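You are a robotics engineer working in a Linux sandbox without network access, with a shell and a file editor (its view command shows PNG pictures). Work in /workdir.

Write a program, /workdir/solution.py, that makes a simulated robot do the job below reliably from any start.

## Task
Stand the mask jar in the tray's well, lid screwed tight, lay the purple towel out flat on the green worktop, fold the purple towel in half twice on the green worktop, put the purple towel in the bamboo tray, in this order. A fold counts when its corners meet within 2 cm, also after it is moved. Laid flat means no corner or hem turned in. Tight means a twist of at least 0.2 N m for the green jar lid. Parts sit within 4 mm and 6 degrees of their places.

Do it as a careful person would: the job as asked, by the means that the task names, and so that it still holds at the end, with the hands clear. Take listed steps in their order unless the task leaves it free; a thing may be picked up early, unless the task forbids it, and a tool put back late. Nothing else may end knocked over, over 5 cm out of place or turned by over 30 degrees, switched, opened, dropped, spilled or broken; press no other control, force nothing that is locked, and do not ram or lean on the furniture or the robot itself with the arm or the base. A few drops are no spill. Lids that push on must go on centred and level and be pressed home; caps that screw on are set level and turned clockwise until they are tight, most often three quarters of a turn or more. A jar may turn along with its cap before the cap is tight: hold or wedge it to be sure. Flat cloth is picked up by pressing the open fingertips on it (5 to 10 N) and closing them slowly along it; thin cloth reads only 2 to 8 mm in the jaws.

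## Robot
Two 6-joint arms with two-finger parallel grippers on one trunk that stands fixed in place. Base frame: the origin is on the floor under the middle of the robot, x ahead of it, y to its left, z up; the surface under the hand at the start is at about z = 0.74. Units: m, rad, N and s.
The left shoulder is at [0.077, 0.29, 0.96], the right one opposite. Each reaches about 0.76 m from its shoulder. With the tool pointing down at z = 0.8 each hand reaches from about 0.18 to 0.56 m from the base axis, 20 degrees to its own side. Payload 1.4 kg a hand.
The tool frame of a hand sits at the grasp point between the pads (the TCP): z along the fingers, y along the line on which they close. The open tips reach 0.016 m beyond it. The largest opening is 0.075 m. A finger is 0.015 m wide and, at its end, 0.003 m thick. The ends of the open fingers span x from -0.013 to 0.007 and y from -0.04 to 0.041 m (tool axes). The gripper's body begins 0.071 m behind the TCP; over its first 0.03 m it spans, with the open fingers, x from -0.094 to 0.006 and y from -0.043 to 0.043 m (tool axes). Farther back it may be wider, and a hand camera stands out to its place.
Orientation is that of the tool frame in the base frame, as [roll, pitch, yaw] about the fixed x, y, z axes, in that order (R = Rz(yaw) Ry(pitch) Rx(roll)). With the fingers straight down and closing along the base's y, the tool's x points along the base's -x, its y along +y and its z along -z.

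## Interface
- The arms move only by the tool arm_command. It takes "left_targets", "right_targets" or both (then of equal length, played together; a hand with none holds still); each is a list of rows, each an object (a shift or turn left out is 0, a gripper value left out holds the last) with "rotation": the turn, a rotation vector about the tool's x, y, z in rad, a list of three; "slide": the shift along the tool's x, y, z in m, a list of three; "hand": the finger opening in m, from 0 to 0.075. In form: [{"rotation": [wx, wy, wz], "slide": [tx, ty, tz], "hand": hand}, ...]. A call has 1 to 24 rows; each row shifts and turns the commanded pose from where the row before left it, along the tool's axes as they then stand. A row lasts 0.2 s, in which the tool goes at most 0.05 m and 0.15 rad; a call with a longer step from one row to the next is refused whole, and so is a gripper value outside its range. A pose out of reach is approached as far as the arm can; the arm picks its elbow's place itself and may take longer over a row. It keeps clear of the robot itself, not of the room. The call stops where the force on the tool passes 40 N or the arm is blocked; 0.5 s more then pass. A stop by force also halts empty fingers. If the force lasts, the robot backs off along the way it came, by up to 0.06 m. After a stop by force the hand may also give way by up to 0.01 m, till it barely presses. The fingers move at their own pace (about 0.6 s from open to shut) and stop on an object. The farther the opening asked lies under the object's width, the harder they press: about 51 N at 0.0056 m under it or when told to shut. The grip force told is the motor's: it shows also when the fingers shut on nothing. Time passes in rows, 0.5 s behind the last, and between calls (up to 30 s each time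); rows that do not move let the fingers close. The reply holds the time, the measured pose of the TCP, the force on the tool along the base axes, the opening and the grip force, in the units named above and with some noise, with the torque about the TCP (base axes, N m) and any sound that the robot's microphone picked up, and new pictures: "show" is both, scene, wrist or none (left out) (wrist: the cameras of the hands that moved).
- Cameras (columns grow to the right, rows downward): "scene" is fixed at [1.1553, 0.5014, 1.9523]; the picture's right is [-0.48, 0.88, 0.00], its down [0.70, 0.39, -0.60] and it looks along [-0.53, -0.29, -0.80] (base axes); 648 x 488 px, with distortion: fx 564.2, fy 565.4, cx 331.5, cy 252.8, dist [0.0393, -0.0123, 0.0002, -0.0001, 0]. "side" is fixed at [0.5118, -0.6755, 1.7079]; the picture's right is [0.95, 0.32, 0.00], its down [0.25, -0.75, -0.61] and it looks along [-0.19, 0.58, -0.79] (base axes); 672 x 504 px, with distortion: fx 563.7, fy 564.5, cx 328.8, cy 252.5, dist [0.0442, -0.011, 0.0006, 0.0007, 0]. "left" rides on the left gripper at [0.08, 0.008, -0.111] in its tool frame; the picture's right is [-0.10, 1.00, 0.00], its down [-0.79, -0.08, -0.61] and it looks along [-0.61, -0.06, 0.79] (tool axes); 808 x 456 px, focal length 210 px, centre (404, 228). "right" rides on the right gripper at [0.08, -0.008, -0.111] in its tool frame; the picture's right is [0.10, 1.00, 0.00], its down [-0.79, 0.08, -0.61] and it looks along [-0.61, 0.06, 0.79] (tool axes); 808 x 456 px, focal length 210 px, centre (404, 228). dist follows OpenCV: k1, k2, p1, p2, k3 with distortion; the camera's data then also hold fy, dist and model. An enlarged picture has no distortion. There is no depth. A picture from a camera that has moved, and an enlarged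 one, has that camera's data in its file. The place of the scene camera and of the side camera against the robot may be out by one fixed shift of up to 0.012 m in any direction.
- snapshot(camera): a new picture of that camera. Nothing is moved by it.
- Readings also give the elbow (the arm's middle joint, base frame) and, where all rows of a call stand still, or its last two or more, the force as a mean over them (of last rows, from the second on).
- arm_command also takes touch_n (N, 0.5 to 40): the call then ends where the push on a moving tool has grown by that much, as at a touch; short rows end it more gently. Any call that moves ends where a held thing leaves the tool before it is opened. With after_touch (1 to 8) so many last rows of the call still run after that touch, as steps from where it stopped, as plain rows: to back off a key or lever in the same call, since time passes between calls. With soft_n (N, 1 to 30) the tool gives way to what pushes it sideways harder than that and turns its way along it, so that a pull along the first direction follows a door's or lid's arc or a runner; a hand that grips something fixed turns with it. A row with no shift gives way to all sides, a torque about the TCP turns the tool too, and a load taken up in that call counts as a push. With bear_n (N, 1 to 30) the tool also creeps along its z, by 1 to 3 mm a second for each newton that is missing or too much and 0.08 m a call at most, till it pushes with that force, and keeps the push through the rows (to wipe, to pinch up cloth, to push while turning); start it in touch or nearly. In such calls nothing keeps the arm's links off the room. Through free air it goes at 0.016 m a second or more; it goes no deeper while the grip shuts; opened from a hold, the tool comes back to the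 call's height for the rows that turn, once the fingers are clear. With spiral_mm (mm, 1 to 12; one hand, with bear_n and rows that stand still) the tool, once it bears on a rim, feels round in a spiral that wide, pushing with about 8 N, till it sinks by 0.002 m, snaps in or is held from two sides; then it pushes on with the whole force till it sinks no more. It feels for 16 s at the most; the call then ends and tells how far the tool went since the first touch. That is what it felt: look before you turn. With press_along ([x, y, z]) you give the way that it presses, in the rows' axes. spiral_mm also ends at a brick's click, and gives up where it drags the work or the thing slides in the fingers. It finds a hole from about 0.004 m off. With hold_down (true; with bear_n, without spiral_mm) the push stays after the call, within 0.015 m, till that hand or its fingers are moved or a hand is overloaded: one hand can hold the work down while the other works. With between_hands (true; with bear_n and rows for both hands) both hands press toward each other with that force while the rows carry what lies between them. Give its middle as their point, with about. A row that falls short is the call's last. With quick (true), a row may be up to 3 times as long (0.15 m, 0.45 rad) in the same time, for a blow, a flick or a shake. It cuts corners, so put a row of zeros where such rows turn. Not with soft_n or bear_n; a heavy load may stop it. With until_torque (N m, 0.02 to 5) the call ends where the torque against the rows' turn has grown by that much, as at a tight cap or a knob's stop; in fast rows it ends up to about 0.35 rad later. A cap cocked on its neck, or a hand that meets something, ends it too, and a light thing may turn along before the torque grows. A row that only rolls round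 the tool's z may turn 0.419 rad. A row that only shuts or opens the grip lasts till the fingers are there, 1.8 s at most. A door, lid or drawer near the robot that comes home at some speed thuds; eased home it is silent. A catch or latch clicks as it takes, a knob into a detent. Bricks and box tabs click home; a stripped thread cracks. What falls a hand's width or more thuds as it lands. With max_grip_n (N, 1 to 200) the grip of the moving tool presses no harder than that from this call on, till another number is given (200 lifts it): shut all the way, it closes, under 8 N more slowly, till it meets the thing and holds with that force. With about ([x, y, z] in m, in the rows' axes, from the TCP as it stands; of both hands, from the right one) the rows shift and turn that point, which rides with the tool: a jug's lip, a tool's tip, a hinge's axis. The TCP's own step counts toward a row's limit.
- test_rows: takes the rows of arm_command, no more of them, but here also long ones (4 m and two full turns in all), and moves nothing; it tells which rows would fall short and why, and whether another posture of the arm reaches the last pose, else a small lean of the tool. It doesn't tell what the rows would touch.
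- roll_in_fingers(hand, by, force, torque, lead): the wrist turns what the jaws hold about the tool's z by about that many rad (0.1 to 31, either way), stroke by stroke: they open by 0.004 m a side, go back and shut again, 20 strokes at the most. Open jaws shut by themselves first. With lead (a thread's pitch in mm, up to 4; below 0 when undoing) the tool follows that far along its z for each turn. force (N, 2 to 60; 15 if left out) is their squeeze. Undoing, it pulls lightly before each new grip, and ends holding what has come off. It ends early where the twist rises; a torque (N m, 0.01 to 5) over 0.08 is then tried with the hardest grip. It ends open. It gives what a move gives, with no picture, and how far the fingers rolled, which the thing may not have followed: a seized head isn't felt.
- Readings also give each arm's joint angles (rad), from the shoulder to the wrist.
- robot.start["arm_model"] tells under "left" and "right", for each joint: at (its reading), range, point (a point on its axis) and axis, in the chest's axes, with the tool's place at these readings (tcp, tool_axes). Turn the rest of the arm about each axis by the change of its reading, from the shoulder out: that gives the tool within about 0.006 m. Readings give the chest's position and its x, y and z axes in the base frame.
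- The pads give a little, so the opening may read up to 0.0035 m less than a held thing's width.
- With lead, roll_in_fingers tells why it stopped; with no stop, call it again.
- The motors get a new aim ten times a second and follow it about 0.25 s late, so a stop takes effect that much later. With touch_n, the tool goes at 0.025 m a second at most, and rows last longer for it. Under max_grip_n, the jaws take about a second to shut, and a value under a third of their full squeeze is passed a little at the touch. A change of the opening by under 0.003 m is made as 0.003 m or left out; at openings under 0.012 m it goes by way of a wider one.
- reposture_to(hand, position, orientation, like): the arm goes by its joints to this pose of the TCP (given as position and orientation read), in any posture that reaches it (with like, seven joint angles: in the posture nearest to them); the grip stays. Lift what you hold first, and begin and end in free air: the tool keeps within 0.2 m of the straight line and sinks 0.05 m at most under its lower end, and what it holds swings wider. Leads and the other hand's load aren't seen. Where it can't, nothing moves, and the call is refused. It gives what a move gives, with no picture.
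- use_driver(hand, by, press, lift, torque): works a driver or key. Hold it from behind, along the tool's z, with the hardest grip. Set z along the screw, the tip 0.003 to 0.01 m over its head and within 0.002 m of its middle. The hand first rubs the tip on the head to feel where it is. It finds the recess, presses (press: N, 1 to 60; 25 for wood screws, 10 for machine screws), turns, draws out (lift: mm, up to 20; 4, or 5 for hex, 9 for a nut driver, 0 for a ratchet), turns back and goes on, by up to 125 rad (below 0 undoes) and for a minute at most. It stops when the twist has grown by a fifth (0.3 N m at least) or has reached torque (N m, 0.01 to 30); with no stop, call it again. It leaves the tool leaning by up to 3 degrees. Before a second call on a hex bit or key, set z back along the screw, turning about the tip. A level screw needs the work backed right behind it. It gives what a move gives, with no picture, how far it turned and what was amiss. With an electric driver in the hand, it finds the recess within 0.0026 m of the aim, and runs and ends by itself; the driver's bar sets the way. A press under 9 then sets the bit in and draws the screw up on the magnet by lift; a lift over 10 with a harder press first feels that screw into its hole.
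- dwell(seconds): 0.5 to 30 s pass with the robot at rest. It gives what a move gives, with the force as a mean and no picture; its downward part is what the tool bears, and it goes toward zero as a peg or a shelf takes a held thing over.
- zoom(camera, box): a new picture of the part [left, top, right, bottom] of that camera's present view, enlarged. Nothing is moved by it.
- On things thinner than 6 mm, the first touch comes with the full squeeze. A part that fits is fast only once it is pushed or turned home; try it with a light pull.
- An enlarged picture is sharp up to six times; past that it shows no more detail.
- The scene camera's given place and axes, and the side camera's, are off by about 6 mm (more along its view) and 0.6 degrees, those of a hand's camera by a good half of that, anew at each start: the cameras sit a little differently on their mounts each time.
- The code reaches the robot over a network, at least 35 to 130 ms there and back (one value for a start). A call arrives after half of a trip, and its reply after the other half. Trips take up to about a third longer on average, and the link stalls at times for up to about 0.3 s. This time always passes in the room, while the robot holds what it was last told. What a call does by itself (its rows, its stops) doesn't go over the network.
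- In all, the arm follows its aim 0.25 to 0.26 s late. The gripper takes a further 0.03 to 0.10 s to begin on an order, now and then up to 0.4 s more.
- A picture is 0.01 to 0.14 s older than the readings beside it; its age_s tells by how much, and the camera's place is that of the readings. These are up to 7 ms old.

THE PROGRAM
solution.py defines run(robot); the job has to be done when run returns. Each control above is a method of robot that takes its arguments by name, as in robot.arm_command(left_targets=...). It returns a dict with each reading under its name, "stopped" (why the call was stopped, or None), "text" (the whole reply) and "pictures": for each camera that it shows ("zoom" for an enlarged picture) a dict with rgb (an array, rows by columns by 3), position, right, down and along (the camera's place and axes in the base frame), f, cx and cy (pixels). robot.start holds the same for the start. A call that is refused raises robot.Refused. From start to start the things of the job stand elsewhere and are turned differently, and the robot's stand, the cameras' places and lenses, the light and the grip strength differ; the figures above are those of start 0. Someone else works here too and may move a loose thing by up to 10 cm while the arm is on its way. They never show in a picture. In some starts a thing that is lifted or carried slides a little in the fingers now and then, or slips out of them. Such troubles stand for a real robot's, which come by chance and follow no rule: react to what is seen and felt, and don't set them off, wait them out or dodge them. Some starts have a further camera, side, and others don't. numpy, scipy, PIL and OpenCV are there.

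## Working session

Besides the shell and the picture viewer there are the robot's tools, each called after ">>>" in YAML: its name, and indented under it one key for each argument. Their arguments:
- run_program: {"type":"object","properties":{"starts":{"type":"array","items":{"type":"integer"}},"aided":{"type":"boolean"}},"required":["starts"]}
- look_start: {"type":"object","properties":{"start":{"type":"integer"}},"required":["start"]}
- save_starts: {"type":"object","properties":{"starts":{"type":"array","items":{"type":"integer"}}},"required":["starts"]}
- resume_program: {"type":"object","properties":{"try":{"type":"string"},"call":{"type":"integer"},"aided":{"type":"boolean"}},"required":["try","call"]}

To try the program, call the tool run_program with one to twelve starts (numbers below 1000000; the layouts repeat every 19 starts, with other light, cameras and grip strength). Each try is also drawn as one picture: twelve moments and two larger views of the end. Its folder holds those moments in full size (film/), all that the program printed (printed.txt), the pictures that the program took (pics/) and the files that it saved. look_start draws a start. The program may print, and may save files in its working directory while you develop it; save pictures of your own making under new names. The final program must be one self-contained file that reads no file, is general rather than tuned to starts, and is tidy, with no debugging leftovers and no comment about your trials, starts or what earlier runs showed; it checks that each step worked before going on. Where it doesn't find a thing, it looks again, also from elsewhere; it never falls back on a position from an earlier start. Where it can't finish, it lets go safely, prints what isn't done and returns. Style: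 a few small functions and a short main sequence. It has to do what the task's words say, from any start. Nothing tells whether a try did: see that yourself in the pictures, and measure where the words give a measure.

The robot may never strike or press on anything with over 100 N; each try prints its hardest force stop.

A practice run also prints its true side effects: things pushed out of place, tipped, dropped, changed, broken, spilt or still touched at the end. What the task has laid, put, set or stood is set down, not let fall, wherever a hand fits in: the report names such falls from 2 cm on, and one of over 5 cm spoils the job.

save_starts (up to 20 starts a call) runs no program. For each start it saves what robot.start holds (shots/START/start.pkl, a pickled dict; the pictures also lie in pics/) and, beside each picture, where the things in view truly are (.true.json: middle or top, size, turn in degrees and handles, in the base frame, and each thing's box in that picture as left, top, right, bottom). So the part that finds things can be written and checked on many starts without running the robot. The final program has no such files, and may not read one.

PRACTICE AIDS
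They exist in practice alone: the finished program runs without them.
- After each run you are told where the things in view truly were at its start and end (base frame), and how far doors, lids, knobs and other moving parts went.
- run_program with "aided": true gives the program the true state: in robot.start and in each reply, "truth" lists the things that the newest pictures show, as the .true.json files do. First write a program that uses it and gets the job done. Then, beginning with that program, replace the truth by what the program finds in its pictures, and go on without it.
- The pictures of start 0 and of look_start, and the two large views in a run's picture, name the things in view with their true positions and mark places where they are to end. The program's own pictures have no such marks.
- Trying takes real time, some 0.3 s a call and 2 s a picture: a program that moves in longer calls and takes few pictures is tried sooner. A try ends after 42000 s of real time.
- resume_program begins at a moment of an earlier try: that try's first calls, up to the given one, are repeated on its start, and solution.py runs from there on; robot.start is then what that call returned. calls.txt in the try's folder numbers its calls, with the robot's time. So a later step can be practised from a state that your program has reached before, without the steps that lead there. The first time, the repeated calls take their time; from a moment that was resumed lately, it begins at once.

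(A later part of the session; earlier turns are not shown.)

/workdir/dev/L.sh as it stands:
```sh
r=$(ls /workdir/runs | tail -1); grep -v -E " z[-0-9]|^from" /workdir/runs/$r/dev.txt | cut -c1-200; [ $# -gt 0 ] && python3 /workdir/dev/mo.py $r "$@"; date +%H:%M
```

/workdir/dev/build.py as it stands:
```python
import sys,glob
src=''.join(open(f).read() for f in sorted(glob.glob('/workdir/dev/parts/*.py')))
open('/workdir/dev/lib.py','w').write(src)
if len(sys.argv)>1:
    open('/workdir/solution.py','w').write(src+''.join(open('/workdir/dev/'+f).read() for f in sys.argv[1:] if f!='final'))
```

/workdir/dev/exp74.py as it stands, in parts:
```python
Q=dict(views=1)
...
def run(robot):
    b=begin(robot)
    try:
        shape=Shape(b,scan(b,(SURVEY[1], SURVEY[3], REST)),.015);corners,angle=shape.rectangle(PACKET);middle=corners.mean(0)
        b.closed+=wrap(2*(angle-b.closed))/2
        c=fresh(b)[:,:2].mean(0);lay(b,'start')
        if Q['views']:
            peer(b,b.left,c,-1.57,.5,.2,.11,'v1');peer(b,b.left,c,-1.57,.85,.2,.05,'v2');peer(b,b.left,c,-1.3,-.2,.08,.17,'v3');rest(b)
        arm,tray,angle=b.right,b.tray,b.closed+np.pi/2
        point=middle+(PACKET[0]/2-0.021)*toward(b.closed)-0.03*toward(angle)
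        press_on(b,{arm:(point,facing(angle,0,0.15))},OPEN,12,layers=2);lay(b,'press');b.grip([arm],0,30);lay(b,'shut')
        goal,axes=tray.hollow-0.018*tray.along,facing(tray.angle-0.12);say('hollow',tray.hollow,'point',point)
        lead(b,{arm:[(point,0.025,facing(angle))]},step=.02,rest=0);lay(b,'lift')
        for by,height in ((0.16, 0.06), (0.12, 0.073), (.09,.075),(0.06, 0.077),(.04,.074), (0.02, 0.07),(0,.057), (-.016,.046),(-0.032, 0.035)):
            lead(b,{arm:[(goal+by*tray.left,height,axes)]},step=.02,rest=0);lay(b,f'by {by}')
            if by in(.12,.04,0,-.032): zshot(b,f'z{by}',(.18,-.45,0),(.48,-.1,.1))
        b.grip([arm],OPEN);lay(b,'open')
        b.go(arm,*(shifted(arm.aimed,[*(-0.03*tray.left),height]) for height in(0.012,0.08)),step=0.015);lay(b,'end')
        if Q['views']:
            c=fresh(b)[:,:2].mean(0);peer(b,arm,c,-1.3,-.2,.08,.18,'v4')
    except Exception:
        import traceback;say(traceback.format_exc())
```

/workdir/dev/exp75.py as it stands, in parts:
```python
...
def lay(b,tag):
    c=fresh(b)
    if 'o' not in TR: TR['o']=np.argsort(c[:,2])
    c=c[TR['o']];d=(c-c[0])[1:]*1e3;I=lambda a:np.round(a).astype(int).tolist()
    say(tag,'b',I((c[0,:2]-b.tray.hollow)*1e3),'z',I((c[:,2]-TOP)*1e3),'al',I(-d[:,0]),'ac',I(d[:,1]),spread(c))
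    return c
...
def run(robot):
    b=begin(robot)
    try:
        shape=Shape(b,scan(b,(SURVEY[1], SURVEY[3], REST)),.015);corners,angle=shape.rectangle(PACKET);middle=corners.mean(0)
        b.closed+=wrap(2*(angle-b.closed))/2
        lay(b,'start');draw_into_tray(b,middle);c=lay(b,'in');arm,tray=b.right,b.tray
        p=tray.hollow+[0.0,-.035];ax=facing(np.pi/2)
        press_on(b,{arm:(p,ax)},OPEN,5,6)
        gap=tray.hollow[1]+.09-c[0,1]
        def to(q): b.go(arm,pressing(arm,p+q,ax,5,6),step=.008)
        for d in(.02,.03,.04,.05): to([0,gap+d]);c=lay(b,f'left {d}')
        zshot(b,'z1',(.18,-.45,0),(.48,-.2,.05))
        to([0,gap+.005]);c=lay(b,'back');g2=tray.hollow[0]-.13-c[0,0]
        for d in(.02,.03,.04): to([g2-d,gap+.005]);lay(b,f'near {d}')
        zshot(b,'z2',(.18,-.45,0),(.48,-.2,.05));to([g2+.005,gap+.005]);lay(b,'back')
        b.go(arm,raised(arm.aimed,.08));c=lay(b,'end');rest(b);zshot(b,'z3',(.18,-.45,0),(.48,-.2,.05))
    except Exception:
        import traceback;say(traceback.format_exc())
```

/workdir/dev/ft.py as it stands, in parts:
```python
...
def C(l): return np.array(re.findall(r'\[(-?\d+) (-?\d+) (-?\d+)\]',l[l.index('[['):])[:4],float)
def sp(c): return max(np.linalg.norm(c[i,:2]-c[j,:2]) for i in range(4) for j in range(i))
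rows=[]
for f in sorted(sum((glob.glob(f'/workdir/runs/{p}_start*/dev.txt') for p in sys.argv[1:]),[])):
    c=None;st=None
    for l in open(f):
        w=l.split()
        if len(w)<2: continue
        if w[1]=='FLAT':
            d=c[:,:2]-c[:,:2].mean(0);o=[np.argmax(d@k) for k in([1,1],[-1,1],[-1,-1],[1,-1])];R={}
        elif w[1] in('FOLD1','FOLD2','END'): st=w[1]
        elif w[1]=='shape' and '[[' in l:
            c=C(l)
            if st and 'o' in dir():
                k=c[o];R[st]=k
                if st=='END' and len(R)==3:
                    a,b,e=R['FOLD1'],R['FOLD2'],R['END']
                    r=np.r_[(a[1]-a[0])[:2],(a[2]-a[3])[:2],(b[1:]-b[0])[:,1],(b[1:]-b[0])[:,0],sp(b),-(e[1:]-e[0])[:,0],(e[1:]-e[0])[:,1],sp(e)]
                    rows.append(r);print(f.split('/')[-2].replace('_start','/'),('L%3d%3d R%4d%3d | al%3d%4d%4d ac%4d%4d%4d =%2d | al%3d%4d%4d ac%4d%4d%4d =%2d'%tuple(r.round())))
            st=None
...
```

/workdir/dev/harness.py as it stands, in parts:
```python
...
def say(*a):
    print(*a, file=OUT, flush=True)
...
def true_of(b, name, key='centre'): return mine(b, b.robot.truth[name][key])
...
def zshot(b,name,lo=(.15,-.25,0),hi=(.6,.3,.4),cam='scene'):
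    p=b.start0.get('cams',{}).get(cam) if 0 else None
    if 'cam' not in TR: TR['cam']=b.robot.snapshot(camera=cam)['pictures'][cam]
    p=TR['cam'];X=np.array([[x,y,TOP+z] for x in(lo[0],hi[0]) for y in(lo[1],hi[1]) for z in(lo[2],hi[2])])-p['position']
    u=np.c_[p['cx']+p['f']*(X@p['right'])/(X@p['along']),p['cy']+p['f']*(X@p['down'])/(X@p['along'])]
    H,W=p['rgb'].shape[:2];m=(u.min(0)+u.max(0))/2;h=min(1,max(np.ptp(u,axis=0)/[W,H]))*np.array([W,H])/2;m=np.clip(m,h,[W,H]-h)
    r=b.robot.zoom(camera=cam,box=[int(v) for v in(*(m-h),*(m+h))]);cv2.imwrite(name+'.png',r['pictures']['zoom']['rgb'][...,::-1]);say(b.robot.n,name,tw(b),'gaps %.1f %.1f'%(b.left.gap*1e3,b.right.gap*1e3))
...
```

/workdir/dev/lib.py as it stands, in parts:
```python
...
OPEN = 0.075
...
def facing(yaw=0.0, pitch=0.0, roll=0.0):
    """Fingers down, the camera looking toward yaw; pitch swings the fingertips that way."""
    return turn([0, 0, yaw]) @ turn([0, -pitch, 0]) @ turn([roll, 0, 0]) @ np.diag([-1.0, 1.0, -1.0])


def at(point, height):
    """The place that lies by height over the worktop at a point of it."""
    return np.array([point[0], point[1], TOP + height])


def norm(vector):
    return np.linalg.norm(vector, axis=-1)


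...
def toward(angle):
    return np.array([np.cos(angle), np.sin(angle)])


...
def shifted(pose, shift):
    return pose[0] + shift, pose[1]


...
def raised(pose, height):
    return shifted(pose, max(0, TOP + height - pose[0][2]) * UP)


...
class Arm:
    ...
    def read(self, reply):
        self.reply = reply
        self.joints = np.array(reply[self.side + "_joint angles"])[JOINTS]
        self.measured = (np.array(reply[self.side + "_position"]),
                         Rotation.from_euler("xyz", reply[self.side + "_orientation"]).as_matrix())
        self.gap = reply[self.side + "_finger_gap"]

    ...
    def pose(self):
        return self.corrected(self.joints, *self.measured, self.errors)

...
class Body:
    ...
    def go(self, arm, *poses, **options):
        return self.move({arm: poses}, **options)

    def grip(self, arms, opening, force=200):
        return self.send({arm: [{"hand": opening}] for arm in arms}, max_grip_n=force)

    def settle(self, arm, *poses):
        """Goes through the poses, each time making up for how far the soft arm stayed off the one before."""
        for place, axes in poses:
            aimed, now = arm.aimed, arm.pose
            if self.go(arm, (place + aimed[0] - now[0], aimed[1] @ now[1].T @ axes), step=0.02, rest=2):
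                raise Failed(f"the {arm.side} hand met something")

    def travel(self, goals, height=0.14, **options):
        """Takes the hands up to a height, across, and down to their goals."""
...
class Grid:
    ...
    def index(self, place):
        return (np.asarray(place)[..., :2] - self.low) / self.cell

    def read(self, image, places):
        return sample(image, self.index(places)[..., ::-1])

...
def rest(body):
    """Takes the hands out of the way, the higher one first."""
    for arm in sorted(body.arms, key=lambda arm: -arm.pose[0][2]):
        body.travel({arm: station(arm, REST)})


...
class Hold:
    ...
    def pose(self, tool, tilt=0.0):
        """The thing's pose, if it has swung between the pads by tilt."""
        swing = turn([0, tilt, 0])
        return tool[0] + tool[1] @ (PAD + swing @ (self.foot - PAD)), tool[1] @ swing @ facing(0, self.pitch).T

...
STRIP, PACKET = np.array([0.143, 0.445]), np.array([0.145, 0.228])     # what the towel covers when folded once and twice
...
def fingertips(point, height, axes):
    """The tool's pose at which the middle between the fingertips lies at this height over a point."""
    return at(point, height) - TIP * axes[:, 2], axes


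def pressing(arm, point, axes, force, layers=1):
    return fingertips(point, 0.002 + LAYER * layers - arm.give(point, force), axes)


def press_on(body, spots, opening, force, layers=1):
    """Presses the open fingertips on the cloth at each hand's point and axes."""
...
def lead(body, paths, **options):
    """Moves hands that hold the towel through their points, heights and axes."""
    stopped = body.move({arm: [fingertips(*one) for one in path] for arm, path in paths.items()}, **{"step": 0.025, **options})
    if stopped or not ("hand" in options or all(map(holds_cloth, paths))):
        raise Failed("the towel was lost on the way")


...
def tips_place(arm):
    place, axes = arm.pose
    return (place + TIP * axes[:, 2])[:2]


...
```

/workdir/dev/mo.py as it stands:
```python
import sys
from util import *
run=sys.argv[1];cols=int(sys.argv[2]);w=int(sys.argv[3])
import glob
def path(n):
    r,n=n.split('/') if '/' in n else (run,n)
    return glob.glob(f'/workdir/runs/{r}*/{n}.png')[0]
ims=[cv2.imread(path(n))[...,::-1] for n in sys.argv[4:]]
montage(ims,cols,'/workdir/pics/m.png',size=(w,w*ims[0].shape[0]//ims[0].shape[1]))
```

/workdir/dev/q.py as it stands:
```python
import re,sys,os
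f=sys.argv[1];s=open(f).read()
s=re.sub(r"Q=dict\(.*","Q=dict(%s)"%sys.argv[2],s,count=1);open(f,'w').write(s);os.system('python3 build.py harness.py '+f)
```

View /workdir/pics/m.png

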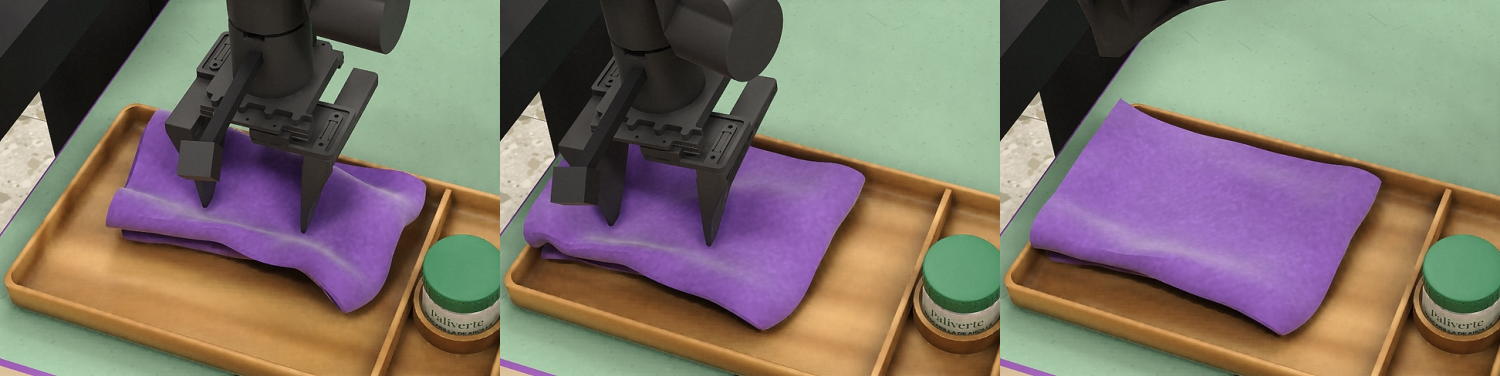

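```bash
cd /workdir/dev; python3 - <<'E'
s=open('exp75.py').read()
a=s.index("        p=tray.hollow+");e=s.index("    except Exception")
s=s[:a]+'''        ax=facing(np.pi/2)
        def push(q,tag):
            b.robot.snapshot(camera='scene');p=true_of(b,'purple towel')[:2]+[0.0,-.01]
            press_on(b,{arm:(p,ax)},OPEN,5,6);b.go(arm,pressing(arm,p+q,ax,5,6),step=.012);lay(b,tag);b.go(arm,raised(arm.aimed,.08));return lay(b,' lifted')
        c=push([0,tray.hollow[1]+.09-c[:,1].max()+.03],'left')
        c=push([0,.025],'left')
        c=push([tray.hollow[0]-.13-c[:,0].min()-.02,-.01],'near')
        c=push([.03,-.03],'middle');rest(b);zshot(b,'z3',(.18,-.45,0),(.48,-.2,.05))
'''+s[e:]
open('exp75.py','w').write(s)
E
python3 q.py exp75.py "views=1"
```

```text
(no output)
```

>>> resume_program:
  try: "102_start9"
  call: 317
  aided: true

```text
start 9: the program ran to its end; ended at 577 s after 44 calls; force stops 0; side effects: none; picture: runs/106_start9/film.png
truly, at the start (base frame, m): mask jar middle [0.371, 0.307, 0.764], turned 146.0 degrees; green jar lid middle [0.294, 0.088, 0.747], turned -149.0 degrees; purple towel middle [0.428, 0.023, 0.763], its own corners [[0.337, -0.041, 0.743], [0.503, -0.078, 0.743], [0.504, 0.11, 0.756], [0.35, -0.041, 0.781]], 26% lying open; green worktop top [0.485, -0.062, 0.74], turned -90.0 degrees; tray top [0.351, -0.397, 0.745], turned -90.0 degrees; bamboo tray middle [0.387, -0.397, 0.753], turned -90.0 degrees; tester wipe middle [0.454, 0.467, 0.804], its own corners [[0.423, 0.5, 0.803], [0.425, 0.44, 0.803], [0.485, 0.434, 0.803], [0.483, 0.494, 0.803]], 100% lying open; compact lid middle [0.355, 0.52, 0.814], turned to -0.0 degrees (shut 0.0, open 115.0); blush compact middle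 [0.355, 0.52, 0.805], turned -90.0 degrees
truly, at the end (base frame, m): mask jar middle [0.519, -0.397, 0.769], turned 6.0 degrees; green jar lid middle [0.519, -0.397, 0.791], turned -111.0 degrees; purple towel middle [0.348, -0.397, 0.757], its own corners [[0.242, -0.345, 0.76], [0.243, -0.329, 0.767], [0.25, -0.325, 0.748], [0.249, -0.327, 0.754]], 27% lying open; green worktop top [0.485, -0.062, 0.74], turned -90.0 degrees; tray top [0.35, -0.397, 0.745], turned -90.0 degrees; compact lid middle [0.355, 0.52, 0.814], turned to -0.0 degrees (shut 0.0, open 115.0); blush compact middle [0.355, 0.52, 0.805], turned -90.0 degrees; tester wipe middle [0.454, 0.467, 0.804], its own corners [[0.423, 0.5, 0.803], [0.425, 0.44, 0.803], [0.485, 0.434, 0.803], [0.483, 0.494, 0.803]], 100% lying open; stray mascara middle [0.445, 0.58, 0.86], turned 0.0 degrees; bamboo tray middle [0.386, -0.397, 0.753], turned -90.0 degrees; tester brush middle [0.388, 0.637, 0.808], turned 86.0 degrees; tester brush middle [0.388, 0.677, 0.808], turned 86.0 degrees; pink scent flask middle [0.325, -0.683, 0.774], turned -85.0 degrees; glass cloth middle [0.588, 0.538, 0.803], its own corners [[0.509, 0.61, 0.804], [0.517, 0.462, 0.803], [0.664, 0.467, 0.803], [0.656, 0.615, 0.803]], 100% lying open; atomiser pump middle [0.475, -0.703, 0.782], turned -90.0 degrees; purple scent flask middle [0.341, -0.753, 0.774], turned -87.0 degrees
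truly, parts that move: compact lid turns from 0 (shut) to 115 (open) degrees: -0 at the start, -0 to -0 on the way, -0 at the end
```

```bash
cd /workdir/dev; bash L.sh
```

```text
start b [-81, 311] z [3, 11, 16, 25] al [4, 10, 9] ac [0, -13, -6] spread 16
324 pinch r [319 -208 24] [0.01 0.21 -0.04] Fz 8.5 gap 13.2
325 drawn r [314 -432 55] [0.0 0.01 -0.1] Fz 0.5 gap 9.7
328 END at [226, -352] along [-3, -1, 2, 3] across [-12, -2, 14, 0] z [8, 16, 20, 28] spread 26
in b [-102, 61] z [8, 16, 20, 28] al [2, 5, 6] ac [-10, -26, -12] spread 26
left b [-101, 88] z [8, 14, 32, 41] al [1, 5, 3] ac [1, -11, 4] spread 15
 lifted b [-101, 89] z [8, 14, 29, 37] al [1, 5, 3] ac [0, -13, 2] spread 15
left b [-98, 85] z [8, 14, 38, 46] al [3, 6, 3] ac [4, 2, 17] spread 17
 lifted b [-99, 87] z [8, 15, 37, 47] al [2, 5, 2] ac [2, -4, 10] spread 14
near b [-115, 89] z [8, 14, 31, 40] al [3, 10, 8] ac [0, -12, 2] spread 16
 lifted b [-115, 89] z [8, 14, 31, 41] al [4, 10, 10] ac [0, -12, 2] spread 16
middle b [-99, 74] z [8, 14, 20, 27] al [1, 8, 6] ac [-2, -20, -5] spread 22
 lifted b [-99, 74] z [8, 14, 20, 27] al [1, 8, 7] ac [-2, -20, -4] spread 22
07:42
```

```bash
cd /workdir/dev; python3 - <<'E'
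s=open('exp74.py').read()
a=s.index("        if Q['views']:");e=s.index("    except Exception")
s=s[:a]+'''        arm,tray,angle=b.right,b.tray,b.closed+np.pi/2;G=Q.get
        point=middle+(PACKET[0]/2-G('ins',0.021))*toward(b.closed)-G('off',.03)*toward(angle)
        press_on(b,{arm:(point,facing(angle,0,0.15))},OPEN,12,layers=2);b.grip([arm],0,30)
        goal,axes=tray.hollow-(G('off',.03)-G('dx',.012))*tray.along,facing(tray.angle+G('yaw',-.12),G('pitch',0),G('roll',0));say(Q)
        lead(b,{arm:[(point,0.025,facing(angle))]},step=.02,rest=0);lay(b,'lift')
        for i,(by,height) in enumerate(G('way',((0.16, 0.06), (0.12, 0.073),(0.06, 0.077), (0.02, 0.07),(-0.032, 0.035)))):
            lead(b,{arm:[(goal+by*tray.left,height,axes)]},step=.02,rest=0)
            if i>1: lay(b,f'by {by}')
            if i in(2,3): zshot(b,f'z{i}',(.18,-.45,0),(.48,-.15,.1))
        b.grip([arm],OPEN)
        b.go(arm,*(shifted(arm.aimed,[*(-0.03*tray.left),height]) for height in(0.012,0.08)),step=0.015);lay(b,'end');rest(b);zshot(b,'z9',(.18,-.45,0),(.48,-.15,.1))
'''+s[e:]
open('exp74.py','w').write(s)
E
python3 q.py exp74.py "off=.06,yaw=-.25"
```

```text
(no output)
```

>>> resume_program:
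  try: "102_start9"
  call: 317
  aided: true

```text
start 9: the program ran to its end; ended at 553 s after 27 calls; force stops 0; side effects: none; picture: runs/107_start9/film.png
truly, at the start (base frame, m): mask jar middle [0.371, 0.307, 0.764], turned 146.0 degrees; green jar lid middle [0.294, 0.088, 0.747], turned -149.0 degrees; purple towel middle [0.428, 0.023, 0.763], its own corners [[0.337, -0.041, 0.743], [0.503, -0.078, 0.743], [0.504, 0.11, 0.756], [0.35, -0.041, 0.781]], 26% lying open; green worktop top [0.485, -0.062, 0.74], turned -90.0 degrees; tray top [0.351, -0.397, 0.745], turned -90.0 degrees; bamboo tray middle [0.387, -0.397, 0.753], turned -90.0 degrees; tester wipe middle [0.454, 0.467, 0.804], its own corners [[0.423, 0.5, 0.803], [0.425, 0.44, 0.803], [0.485, 0.434, 0.803], [0.483, 0.494, 0.803]], 100% lying open; compact lid middle [0.355, 0.52, 0.814], turned to -0.0 degrees (shut 0.0, open 115.0); blush compact middle [0.355, 0.52, 0.805], turned -90.0 degrees
truly, at the end (base frame, m): mask jar middle [0.519, -0.397, 0.769], turned 6.0 degrees; green jar lid middle [0.519, -0.397, 0.791], turned -111.0 degrees; purple towel middle [0.345, -0.402, 0.759], its own corners [[0.236, -0.364, 0.761], [0.242, -0.351, 0.768], [0.24, -0.343, 0.748], [0.241, -0.35, 0.756]], 27% lying open; green worktop top [0.485, -0.062, 0.74], turned -90.0 degrees; tray top [0.35, -0.397, 0.745], turned -90.0 degrees; compact lid middle [0.355, 0.52, 0.814], turned to -0.0 degrees (shut 0.0, open 115.0); blush compact middle [0.355, 0.52, 0.805], turned -90.0 degrees; tester wipe middle [0.454, 0.467, 0.804], its own corners [[0.423, 0.5, 0.803], [0.425, 0.44, 0.803], [0.485, 0.434, 0.803], [0.483, 0.494, 0.803]], 100% lying open; bamboo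 tray middle [0.386, -0.397, 0.753], turned -90.0 degrees; stray mascara middle [0.445, 0.58, 0.86], turned 0.0 degrees; tester brush middle [0.388, 0.637, 0.808], turned 86.0 degrees; tester brush middle [0.388, 0.677, 0.808], turned 86.0 degrees; pink scent flask middle [0.325, -0.683, 0.774], turned -85.0 degrees; glass cloth middle [0.588, 0.538, 0.803], its own corners [[0.509, 0.61, 0.804], [0.517, 0.462, 0.803], [0.664, 0.467, 0.803], [0.656, 0.615, 0.803]], 100% lying open; atomiser pump middle [0.475, -0.703, 0.782], turned -90.0 degrees; purple scent flask middle [0.341, -0.753, 0.774], turned -87.0 degrees
truly, parts that move: compact lid turns from 0 (shut) to 115 (open) degrees: -0 at the start, -0 to -0 on the way, -0 at the end
```

```bash
cd /workdir/dev; bash L.sh; python3 q.py exp74.py "off=.02,yaw=-.06,way=((.17,.08),(.13,.115),(.07,.125),(.03,.11),(0,.075),(-.032,.035))"
```

```text
start b [251, -90] z [3, 11, 16, 25] d-al [0, 0, 0] d-ac [0, 0, 0] gap 75.1
{'off': 0.06, 'yaw': -0.25}
lift b [229, -132] z [3, 11, 16, 24] d-al [-1, -4, -2] d-ac [-1, -2, -1] gap 9.7
by 0.06 b [229, -266] z [6, 18, 29, 29] d-al [-6, -8, -14] d-ac [-3, -2, 3] gap 9.7
by 0.02 b [223, -321] z [8, 16, 18, 23] d-al [-6, -7, -11] d-ac [-8, -9, 0] gap 9.7
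by -0.032 b [225, -345] z [8, 16, 21, 26] d-al [-5, -6, -11] d-ac [-8, -9, -3] gap 9.7
end b [223, -345] z [8, 16, 21, 28] d-al [-5, -6, -11] d-ac [-7, -8, -2] gap 74.8
07:44
```

>>> resume_program:
  try: "102_start9"
  call: 317
  aided: true

```text
start 9: the program ran to its end; ended at 555 s after 29 calls; force stops 0; side effects: none; picture: runs/108_start9/film.png
truly, at the start (base frame, m): mask jar middle [0.371, 0.307, 0.764], turned 146.0 degrees; green jar lid middle [0.294, 0.088, 0.747], turned -149.0 degrees; purple towel middle [0.428, 0.023, 0.763], its own corners [[0.337, -0.041, 0.743], [0.503, -0.078, 0.743], [0.504, 0.11, 0.756], [0.35, -0.041, 0.781]], 26% lying open; green worktop top [0.485, -0.062, 0.74], turned -90.0 degrees; tray top [0.351, -0.397, 0.745], turned -90.0 degrees; bamboo tray middle [0.387, -0.397, 0.753], turned -90.0 degrees; tester wipe middle [0.454, 0.467, 0.804], its own corners [[0.423, 0.5, 0.803], [0.425, 0.44, 0.803], [0.485, 0.434, 0.803], [0.483, 0.494, 0.803]], 100% lying open; compact lid middle [0.355, 0.52, 0.814], turned to -0.0 degrees (shut 0.0, open 115.0); blush compact middle [0.355, 0.52, 0.805], turned -90.0 degrees
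truly, at the end (base frame, m): mask jar middle [0.519, -0.397, 0.769], turned 6.0 degrees; green jar lid middle [0.519, -0.397, 0.791], turned -111.0 degrees; purple towel middle [0.351, -0.408, 0.762], its own corners [[0.256, -0.355, 0.76], [0.257, -0.33, 0.764], [0.263, -0.337, 0.748], [0.26, -0.345, 0.755]], 25% lying open; green worktop top [0.485, -0.062, 0.74], turned -90.0 degrees; tray top [0.35, -0.397, 0.745], turned -90.0 degrees; compact lid middle [0.355, 0.52, 0.814], turned to -0.0 degrees (shut 0.0, open 115.0); blush compact middle [0.355, 0.52, 0.805], turned -90.0 degrees; tester wipe middle [0.454, 0.467, 0.804], its own corners [[0.423, 0.5, 0.803], [0.425, 0.44, 0.803], [0.485, 0.434, 0.803], [0.483, 0.494, 0.803]], 100% lying open; stray mascara middle [0.445, 0.58, 0.86], turned 0.0 degrees; bamboo tray middle [0.386, -0.397, 0.753], turned -90.0 degrees; tester brush middle [0.388, 0.637, 0.808], turned 86.0 degrees; tester brush middle [0.388, 0.677, 0.808], turned 86.0 degrees; pink scent flask middle [0.325, -0.683, 0.774], turned -85.0 degrees; glass cloth middle [0.588, 0.538, 0.803], its own corners [[0.509, 0.61, 0.804], [0.517, 0.462, 0.803], [0.664, 0.467, 0.803], [0.656, 0.615, 0.803]], 100% lying open; atomiser pump middle [0.475, -0.703, 0.782], turned -90.0 degrees; purple scent flask middle [0.341, -0.753, 0.774], turned -87.0 degrees
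truly, parts that move: compact lid turns from 0 (shut) to 115 (open) degrees: -0 at the start, -0 to -0 on the way, -0 at the end
```

```bash
cd /workdir/dev; bash L.sh; cat mo.py; python3 mo.py 107_start9 3 500 z2 z3 z9 108:z2 108:z3 108:z9
```

```text
start b [251, -90] z [3, 11, 16, 25] d-al [0, 0, 0] d-ac [0, 0, 0] gap 75.1
{'off': 0.02, 'yaw': -0.06, 'way': ((0.17, 0.08), (0.13, 0.115), (0.07, 0.125), (0.03, 0.11), (0, 0.075), (-0.032, 0.035))}
lift b [242, -126] z [3, 11, 15, 25] d-al [-1, -1, -1] d-ac [-1, 0, 0] gap 11.6
by 0.07 b [255, -289] z [17, 29, 39, 35] d-al [1, -2, -5] d-ac [-4, -2, 4] gap 10.0
by 0.03 b [260, -352] z [8, 11, 18, 17] d-al [-3, -10, -9] d-ac [-8, -5, 7] gap 10.0
by 0 b [254, -346] z [8, 15, 19, 14] d-al [-2, -7, -4] d-ac [-9, -7, 13] gap 10.0
by -0.032 b [250, -341] z [8, 15, 19, 28] d-al [-1, -3, -6] d-ac [-9, -6, 14] gap 10.0
end b [246, -339] z [8, 15, 20, 24] d-al [-1, -3, -3] d-ac [-8, -5, 13] gap 74.8
07:46
import sys
from util import *
run=sys.argv[1];cols=int(sys.argv[2]);w=int(sys.argv[3])
import glob
def path(n):
    r,n=n.split('/') if '/' in n else (run,n)
    return glob.glob(f'/workdir/runs/{r}*/{n}.png')[0]
ims=[cv2.imread(path(n))[...,::-1] for n in sys.argv[4:]]
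montage(ims,cols,'/workdir/pics/m.png',size=(w,w*ims[0].shape[0]//ims[0].shape[1]))Traceback (most recent call last):
  File "/workdir/dev/mo.py", line 8, in <module>
    ims=[cv2.imread(path(n))[...,::-1] for n in sys.argv[4:]]
                    ~~~~^^^
  File "/workdir/dev/mo.py", line 7, in path
    return glob.glob(f'/workdir/runs/{r}*/{n}.png')[0]
           ~~~~~~~~~~~~~~~~~~~~~~~~~~~~~~~~~~~~~~~~^^^
IndexError: list index out of range
```

```bash
cd /workdir/dev; python3 mo.py 107_start9 3 500 z2 z3 z9 108/z2 108/z3 108/z9
```

```text
(no output)
```

View /workdir/pics/m.png

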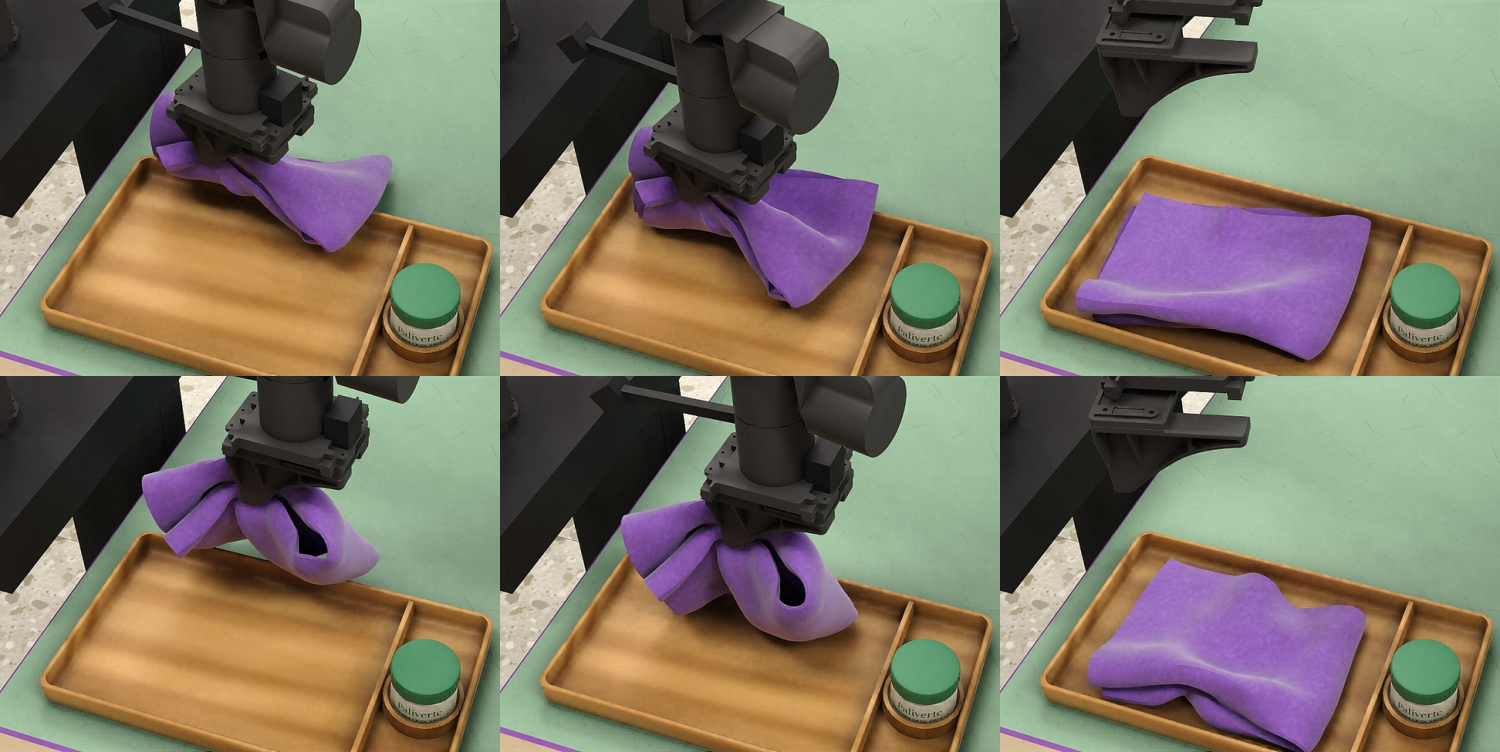

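```bash
cd /workdir/dev; cat > /tmp/mc.py <<'E'
import numpy as np
r=np.random.default_rng(0);N=100000
def g(m,s): return r.normal(m,s,(N,2))
def sp(P): return np.max([np.linalg.norm(P[i]-P[j],axis=1) for i in range(4) for j in range(i)],0)
def sim(ps=4,pt=3,pu=0,f1=5.3,f2=(5,5),al=9,tap=.6,tr=1):
    s=g((al,ps),(3,f1));d=g((al,pt),(4,f1));m=s/2+g((0,pu),f2);P=[0*s,s,m+d/2,m-d/2];a=sp(P)
    e=g((-3,-12),(3.5*tr,5*tr));u=g((0,1),(3*tr,4.5*tr))+.6*e;Q=[0*s,s+e,P[2]+u+g((1,-6),(3*tr,3.7*tr)),P[3]+u];b=sp(Q)
    Q[0][:,1]-=tap*np.maximum(0,-Q[1][:,1]);c=sp(Q)
    print(dict(ps=ps,pt=pt,pu=pu,f1=f1,f2=f2,al=al,tap=tap,tr=tr),'top %.1f %.2f tray %.1f %.2f tapped %.1f %.2f both %.2f'%(a.mean(),(a<20).mean(),b.mean(),(b<20).mean(),c.mean(),(c<20).mean(),((a<20)&(c<20)).mean()))
sim();sim(ps=6);sim(ps=6,pu=2);sim(ps=6,f1=3.5);sim(ps=6,f2=(3.5,3.5));sim(ps=6,al=5);sim(ps=6,f1=3.5,f2=(3.5,3.5),al=5);sim(ps=6,f1=3.5,f2=(3.5,3.5))
E
python3 /tmp/mc.py
```

```text
{'ps': 4, 'pt': 3, 'pu': 0, 'f1': 5.3, 'f2': (5, 5), 'al': 9, 'tap': 0.6, 'tr': 1} top 15.8 0.87 tray 18.9 0.62 tapped 16.9 0.75 both 0.70
{'ps': 6, 'pt': 3, 'pu': 0, 'f1': 5.3, 'f2': (5, 5), 'al': 9, 'tap': 0.6, 'tr': 1} top 16.2 0.84 tray 18.4 0.65 tapped 16.9 0.76 both 0.68
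{'ps': 6, 'pt': 3, 'pu': 2, 'f1': 5.3, 'f2': (5, 5), 'al': 9, 'tap': 0.6, 'tr': 1} top 16.3 0.83 tray 18.1 0.68 tapped 16.9 0.76 both 0.68
{'ps': 6, 'pt': 3, 'pu': 0, 'f1': 3.5, 'f2': (5, 5), 'al': 9, 'tap': 0.6, 'tr': 1} top 15.6 0.88 tray 17.8 0.70 tapped 16.5 0.78 both 0.73
{'ps': 6, 'pt': 3, 'pu': 0, 'f1': 5.3, 'f2': (3.5, 3.5), 'al': 9, 'tap': 0.6, 'tr': 1} top 14.9 0.93 tray 17.4 0.73 tapped 15.8 0.83 both 0.79
{'ps': 6, 'pt': 3, 'pu': 0, 'f1': 5.3, 'f2': (5, 5), 'al': 5, 'tap': 0.6, 'tr': 1} top 13.5 0.94 tray 16.5 0.76 tapped 14.6 0.87 both 0.84
{'ps': 6, 'pt': 3, 'pu': 0, 'f1': 3.5, 'f2': (3.5, 3.5), 'al': 5, 'tap': 0.6, 'tr': 1} top 11.4 1.00 tray 14.8 0.86 tapped 13.0 0.94 both 0.94
{'ps': 6, 'pt': 3, 'pu': 0, 'f1': 3.5, 'f2': (3.5, 3.5), 'al': 9, 'tap': 0.6, 'tr': 1} top 14.3 0.96 tray 16.8 0.77 tapped 15.4 0.86 both 0.84
```

```bash
cd /workdir/dev; python3 - <<'E'
s=open('exp75.py').read()
a=s.index("        ax=facing(np.pi/2)");e=s.index("    except Exception")
s=s[:a]+'''        ax=facing(0,0,Q['roll']);x=c[:,0].max()+.02;y=tray.hollow[1]
        b.travel({arm:fingertips([x,y+.078],.045,ax)},.08,hand=0.003,rest=3);b.settle(arm,fingertips([x,y+.078],.03,ax),fingertips([x,y+.077],.008,ax));say(arm.pose[0]-at([x,y],0)*1)
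        for d in(.055,.045,.035,.025):
            b.go(arm,shifted(arm.aimed,[0,y+d-tips_place(arm)[1],0]),step=.008,rest=2);lay(b,'at %d'%((tips_place(arm)[1]-y)*1e3))
            if d in(.045,.025): zshot(b,'z%d'%(d*100),(.18,-.45,0),(.48,-.2,.05))
        b.go(arm,shifted(arm.aimed,[0,.04,0]),shifted(arm.aimed,[0,.04,.06]),step=.012);lay(b,'off')
        rest(b);zshot(b,'z9',(.18,-.45,0),(.48,-.2,.05))
'''+s[e:]
open('exp75.py','w').write(s)
E
python3 q.py exp75.py "roll=0.1"
cat > /tmp/par.py <<'E'
import re
s=open('/workdir/dev/ft.py').read().replace("rows.append(r);print(","rows.append(r);par.append((o[1]-o[0])%4);0 and print(").replace("rows=[]","rows=[];par=[]")
exec(s)
for p in(1,3):
    R=np.array(rows)[np.array(par)==p];print(len(R),F%tuple(R.mean(0).round()));print(len(R),F%tuple(R.std(0).round()))
E
python3 /tmp/par.py 102 097
```

```text
mean   L -2  5 R   4 15 | al  5   9   1 ac  -1  -4  -6 =18 | al  3   8   0 ac -13 -15 -10 =25
sd     L  6  5 R   6  7 | al  4   7   8 ac   6   9  10 = 6 | al  6   7   8 ac   6  13  13 = 8
28 L -3  5 R   4 15 | al  5   8   0 ac  -2  -5  -5 =18 | al  2   7  -3 ac -12 -15  -8 =25
28 L  4  5 R   6  7 | al  5   8   8 ac   4   9   9 = 6 | al  7   8   7 ac   6  13  13 = 7
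13 L -1  4 R   5 17 | al  4  11   3 ac   0  -3  -8 =20 | al  3  12   5 ac -15 -14 -14 =25
13 L  7  4 R   7  6 | al  4   4   8 ac   7   9  11 = 6 | al  5   5   8 ac   6  12  12 = 8
```

>>> resume_program:
  try: "102_start9"
  call: 317
  aided: true

```text
start 9: the program ran to its end; ended at 564 s after 31 calls; force stops 0; side effects: none; picture: runs/109_start9/film.png
truly, at the start (base frame, m): mask jar middle [0.371, 0.307, 0.764], turned 146.0 degrees; green jar lid middle [0.294, 0.088, 0.747], turned -149.0 degrees; purple towel middle [0.428, 0.023, 0.763], its own corners [[0.337, -0.041, 0.743], [0.503, -0.078, 0.743], [0.504, 0.11, 0.756], [0.35, -0.041, 0.781]], 26% lying open; green worktop top [0.485, -0.062, 0.74], turned -90.0 degrees; tray top [0.351, -0.397, 0.745], turned -90.0 degrees; bamboo tray middle [0.387, -0.397, 0.753], turned -90.0 degrees; tester wipe middle [0.454, 0.467, 0.804], its own corners [[0.423, 0.5, 0.803], [0.425, 0.44, 0.803], [0.485, 0.434, 0.803], [0.483, 0.494, 0.803]], 100% lying open; compact lid middle [0.355, 0.52, 0.814], turned to -0.0 degrees (shut 0.0, open 115.0); blush compact middle [0.355, 0.52, 0.805], turned -90.0 degrees
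truly, at the end (base frame, m): mask jar middle [0.519, -0.397, 0.769], turned 6.0 degrees; green jar lid middle [0.519, -0.397, 0.791], turned -111.0 degrees; purple towel middle [0.353, -0.418, 0.758], its own corners [[0.239, -0.392, 0.759], [0.24, -0.379, 0.766], [0.247, -0.37, 0.748], [0.244, -0.376, 0.755]], 27% lying open; green worktop top [0.485, -0.062, 0.74], turned -90.0 degrees; tray top [0.35, -0.397, 0.745], turned -90.0 degrees; compact lid middle [0.355, 0.52, 0.814], turned to -0.0 degrees (shut 0.0, open 115.0); blush compact middle [0.355, 0.52, 0.805], turned -90.0 degrees; tester wipe middle [0.454, 0.467, 0.804], its own corners [[0.423, 0.5, 0.803], [0.425, 0.44, 0.803], [0.485, 0.434, 0.803], [0.483, 0.494, 0.803]], 100% lying open; stray mascara middle [0.445, 0.58, 0.86], turned 0.0 degrees; bamboo tray middle [0.386, -0.397, 0.753], turned -90.0 degrees; tester brush middle [0.388, 0.637, 0.808], turned 86.0 degrees; tester brush middle [0.388, 0.677, 0.808], turned 86.0 degrees; pink scent flask middle [0.325, -0.683, 0.774], turned -85.0 degrees; glass cloth middle [0.588, 0.538, 0.803], its own corners [[0.509, 0.61, 0.804], [0.517, 0.462, 0.803], [0.664, 0.467, 0.803], [0.656, 0.615, 0.803]], 100% lying open; atomiser pump middle [0.475, -0.703, 0.782], turned -90.0 degrees; purple scent flask middle [0.341, -0.753, 0.774], turned -87.0 degrees
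truly, parts that move: compact lid turns from 0 (shut) to 115 (open) degrees: -0 at the start, -0 to -0 on the way, -0 at the end
```

```bash
cd /workdir/dev; bash L.sh 3 500 z4 z2 z9
```

```text
start b [-81, 311] z [3, 11, 16, 25] al [4, 10, 9] ac [0, -13, -6] spread 16
324 pinch r [318 -210 23] [0.01 0.21 -0.03] Fz 9.1 gap 13.5
325 drawn r [314 -433 55] [0.0 0.01 -0.1] Fz -0.4 gap 9.7
328 END at [227, -353] along [-4, -1, 2, 4] across [-12, -3, 13, 1] z [8, 16, 20, 28] spread 26
in b [-100, 60] z [8, 16, 20, 28] al [3, 6, 8] ac [-9, -25, -13] spread 26
[-0.   0.1  0. ]
at 57 b [-100, 52] z [8, 16, 21, 27] al [3, 8, 7] ac [-6, -22, -9] spread 23
at 44 b [-100, 39] z [8, 16, 20, 25] al [3, 9, 8] ac [-6, -20, -9] spread 22
at 36 b [-100, 31] z [8, 16, 20, 25] al [3, 10, 8] ac [-6, -20, -9] spread 22
at 25 b [-100, 20] z [8, 17, 26, 29] al [3, 10, 7] ac [-4, -18, -7] spread 21
off b [-103, 29] z [8, 15, 19, 26] al [3, 8, 7] ac [-6, -22, -9] spread 23
07:51
```

View /workdir/pics/m.png

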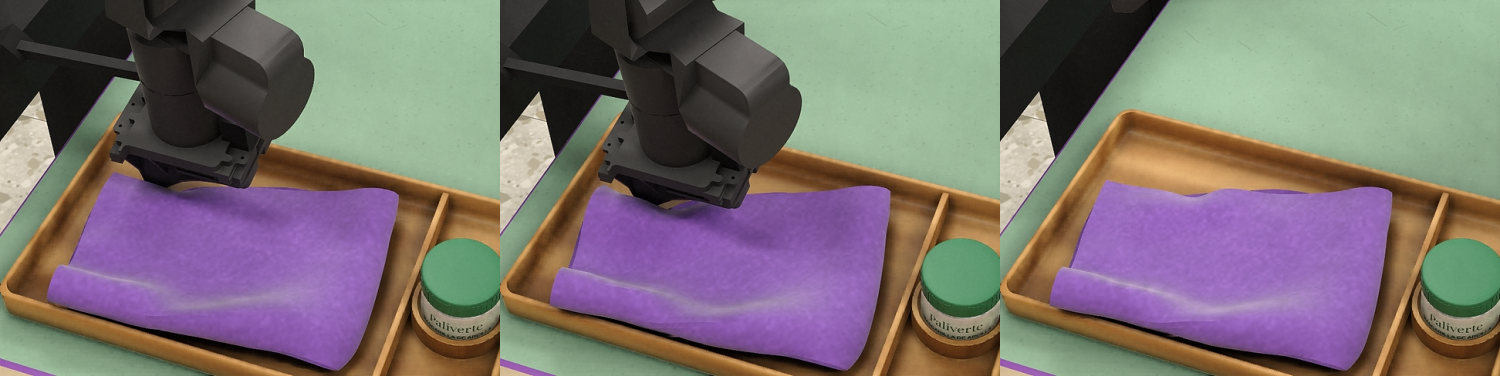

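```bash
cd /workdir/dev; python3 q.py exp74.py "way=((.16,.055),(.12,.065),(.055,.06),(.035,.03),(.015,.015),(-.01,.015),(-.045,.015))"
```

```text
(no output)
```

>>> resume_program:
  try: "102_start9"
  call: 317
  aided: true

```text
start 9: the program ran to its end; ended at 555 s after 31 calls; force stops 0; side effects: none; picture: runs/110_start9/film.png
truly, at the start (base frame, m): mask jar middle [0.371, 0.307, 0.764], turned 146.0 degrees; green jar lid middle [0.294, 0.088, 0.747], turned -149.0 degrees; purple towel middle [0.428, 0.023, 0.763], its own corners [[0.337, -0.041, 0.743], [0.503, -0.078, 0.743], [0.504, 0.11, 0.756], [0.35, -0.041, 0.781]], 26% lying open; green worktop top [0.485, -0.062, 0.74], turned -90.0 degrees; tray top [0.351, -0.397, 0.745], turned -90.0 degrees; bamboo tray middle [0.387, -0.397, 0.753], turned -90.0 degrees; tester wipe middle [0.454, 0.467, 0.804], its own corners [[0.423, 0.5, 0.803], [0.425, 0.44, 0.803], [0.485, 0.434, 0.803], [0.483, 0.494, 0.803]], 100% lying open; compact lid middle [0.355, 0.52, 0.814], turned to -0.0 degrees (shut 0.0, open 115.0); blush compact middle [0.355, 0.52, 0.805], turned -90.0 degrees
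truly, at the end (base frame, m): mask jar middle [0.519, -0.404, 0.769], turned 8.0 degrees; green jar lid middle [0.519, -0.404, 0.791], turned -110.0 degrees; purple towel middle [0.356, -0.407, 0.758], its own corners [[0.25, -0.356, 0.761], [0.248, -0.35, 0.769], [0.256, -0.332, 0.748], [0.254, -0.341, 0.756]], 28% lying open; green worktop top [0.485, -0.062, 0.74], turned -90.0 degrees; tray top [0.349, -0.408, 0.745], turned -89.0 degrees; compact lid middle [0.355, 0.52, 0.814], turned to -0.0 degrees (shut 0.0, open 115.0); blush compact middle [0.355, 0.52, 0.805], turned -90.0 degrees; tester wipe middle [0.454, 0.467, 0.804], its own corners [[0.423, 0.5, 0.803], [0.425, 0.44, 0.803], [0.485, 0.434, 0.803], [0.483, 0.494, 0.803]], 100% lying open; bamboo tray middle [0.386, -0.407, 0.753], turned -89.0 degrees; stray mascara middle [0.445, 0.58, 0.86], turned 0.0 degrees; tester brush middle [0.388, 0.637, 0.808], turned 86.0 degrees; tester brush middle [0.388, 0.677, 0.808], turned 86.0 degrees; pink scent flask middle [0.325, -0.683, 0.774], turned -85.0 degrees; glass cloth middle [0.588, 0.538, 0.803], its own corners [[0.509, 0.61, 0.804], [0.517, 0.462, 0.803], [0.664, 0.467, 0.803], [0.656, 0.615, 0.803]], 100% lying open; atomiser pump middle [0.475, -0.703, 0.782], turned -90.0 degrees; purple scent flask middle [0.341, -0.753, 0.774], turned -87.0 degrees
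truly, parts that move: compact lid turns from 0 (shut) to 115 (open) degrees: -0 at the start, -0 to -0 on the way, -0 at the end
```

```bash
cd /workdir/dev; bash L.sh; python3 q.py exp74.py "off=0.0,yaw=0.0,dx=0.0"
```

```text
start b [251, -90] z [3, 11, 16, 25] d-al [0, 0, 0] d-ac [0, 0, 0] gap 75.1
{'way': ((0.16, 0.055), (0.12, 0.065), (0.055, 0.06), (0.035, 0.03), (0.015, 0.015), (-0.01, 0.015), (-0.045, 0.015))}
lift b [237, -127] z [3, 11, 16, 24] d-al [-1, -2, -2] d-ac [-1, -1, -1] gap 9.2
by 0.055 b [238, -263] z [3, 10, 23, 28] d-al [-3, -6, -4] d-ac [-1, 2, 5] gap 9.2
by 0.035 b [233, -281] z [26, 49, 45, 58] d-al [-3, -5, -2] d-ac [-14, -16, -18] gap 9.2
by 0.015 b [237, -288] z [39, 47, 40, 55] d-al [-3, -3, -1] d-ac [-13, -12, -16] gap 9.2
by -0.01 b [237, -310] z [30, 30, 24, 39] d-al [-3, -3, 0] d-ac [-7, -4, -6] gap 9.2
by -0.045 b [239, -335] z [8, 17, 21, 28] d-al [-2, -3, 1] d-ac [-9, -12, -13] gap 9.2
end b [239, -334] z [8, 16, 21, 29] d-al [-2, -4, -1] d-ac [-9, -11, -12] gap 75.1
07:53
```

>>> resume_program:
  try: "102_start9"
  call: 317
  aided: true

```text
start 9: the program ran to its end; ended at 554 s after 27 calls; force stops 0; side effects: none; picture: runs/111_start9/film.png
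truly, at the start (base frame, m): mask jar middle [0.371, 0.307, 0.764], turned 146.0 degrees; green jar lid middle [0.294, 0.088, 0.747], turned -149.0 degrees; purple towel middle [0.428, 0.023, 0.763], its own corners [[0.337, -0.041, 0.743], [0.503, -0.078, 0.743], [0.504, 0.11, 0.756], [0.35, -0.041, 0.781]], 26% lying open; green worktop top [0.485, -0.062, 0.74], turned -90.0 degrees; tray top [0.351, -0.397, 0.745], turned -90.0 degrees; bamboo tray middle [0.387, -0.397, 0.753], turned -90.0 degrees; tester wipe middle [0.454, 0.467, 0.804], its own corners [[0.423, 0.5, 0.803], [0.425, 0.44, 0.803], [0.485, 0.434, 0.803], [0.483, 0.494, 0.803]], 100% lying open; compact lid middle [0.355, 0.52, 0.814], turned to -0.0 degrees (shut 0.0, open 115.0); blush compact middle [0.355, 0.52, 0.805], turned -90.0 degrees
truly, at the end (base frame, m): mask jar middle [0.519, -0.397, 0.769], turned 6.0 degrees; green jar lid middle [0.519, -0.397, 0.791], turned -111.0 degrees; purple towel middle [0.346, -0.408, 0.758], its own corners [[0.247, -0.342, 0.76], [0.249, -0.325, 0.766], [0.262, -0.319, 0.748], [0.256, -0.331, 0.755]], 27% lying open; green worktop top [0.485, -0.062, 0.74], turned -90.0 degrees; tray top [0.35, -0.397, 0.745], turned -90.0 degrees; compact lid middle [0.355, 0.52, 0.814], turned to -0.0 degrees (shut 0.0, open 115.0); blush compact middle [0.355, 0.52, 0.805], turned -90.0 degrees; tester wipe middle [0.454, 0.467, 0.804], its own corners [[0.423, 0.5, 0.803], [0.425, 0.44, 0.803], [0.485, 0.434, 0.803], [0.483, 0.494, 0.803]], 100% lying open; stray mascara middle [0.445, 0.58, 0.86], turned 0.0 degrees; bamboo tray middle [0.386, -0.397, 0.753], turned -90.0 degrees; tester brush middle [0.388, 0.637, 0.808], turned 86.0 degrees; tester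 brush middle [0.388, 0.677, 0.808], turned 86.0 degrees; pink scent flask middle [0.325, -0.683, 0.774], turned -85.0 degrees; glass cloth middle [0.588, 0.538, 0.803], its own corners [[0.509, 0.61, 0.804], [0.517, 0.462, 0.803], [0.664, 0.467, 0.803], [0.656, 0.615, 0.803]], 100% lying open; atomiser pump middle [0.475, -0.703, 0.782], turned -90.0 degrees; purple scent flask middle [0.341, -0.753, 0.774], turned -87.0 degrees
truly, parts that move: compact lid turns from 0 (shut) to 115 (open) degrees: -0 at the start, -0 to -0 on the way, -0 at the end
```

```bash
cd /workdir/dev; bash L.sh
```

```text
start b [251, -90] z [3, 11, 16, 25] d-al [0, 0, 0] d-ac [0, 0, 0] gap 75.1
{'off': 0.0, 'yaw': 0.0, 'dx': 0.0}
lift b [251, -117] z [3, 11, 15, 25] d-al [-1, 0, 0] d-ac [-1, 0, 0] gap 17.0
by 0.06 b [248, -250] z [3, 8, 15, 17] d-al [0, 2, 2] d-ac [-5, -1, 6] gap 16.7
by 0.02 b [238, -312] z [14, 17, 19, 26] d-al [0, 1, 3] d-ac [-13, -12, -1] gap 16.7
by -0.032 b [245, -321] z [8, 15, 19, 26] d-al [2, 5, 4] d-ac [-12, -11, 0] gap 16.7
end b [245, -321] z [8, 15, 20, 26] d-al [2, 5, 4] d-ac [-12, -10, 0] gap 75.1
07:55
```

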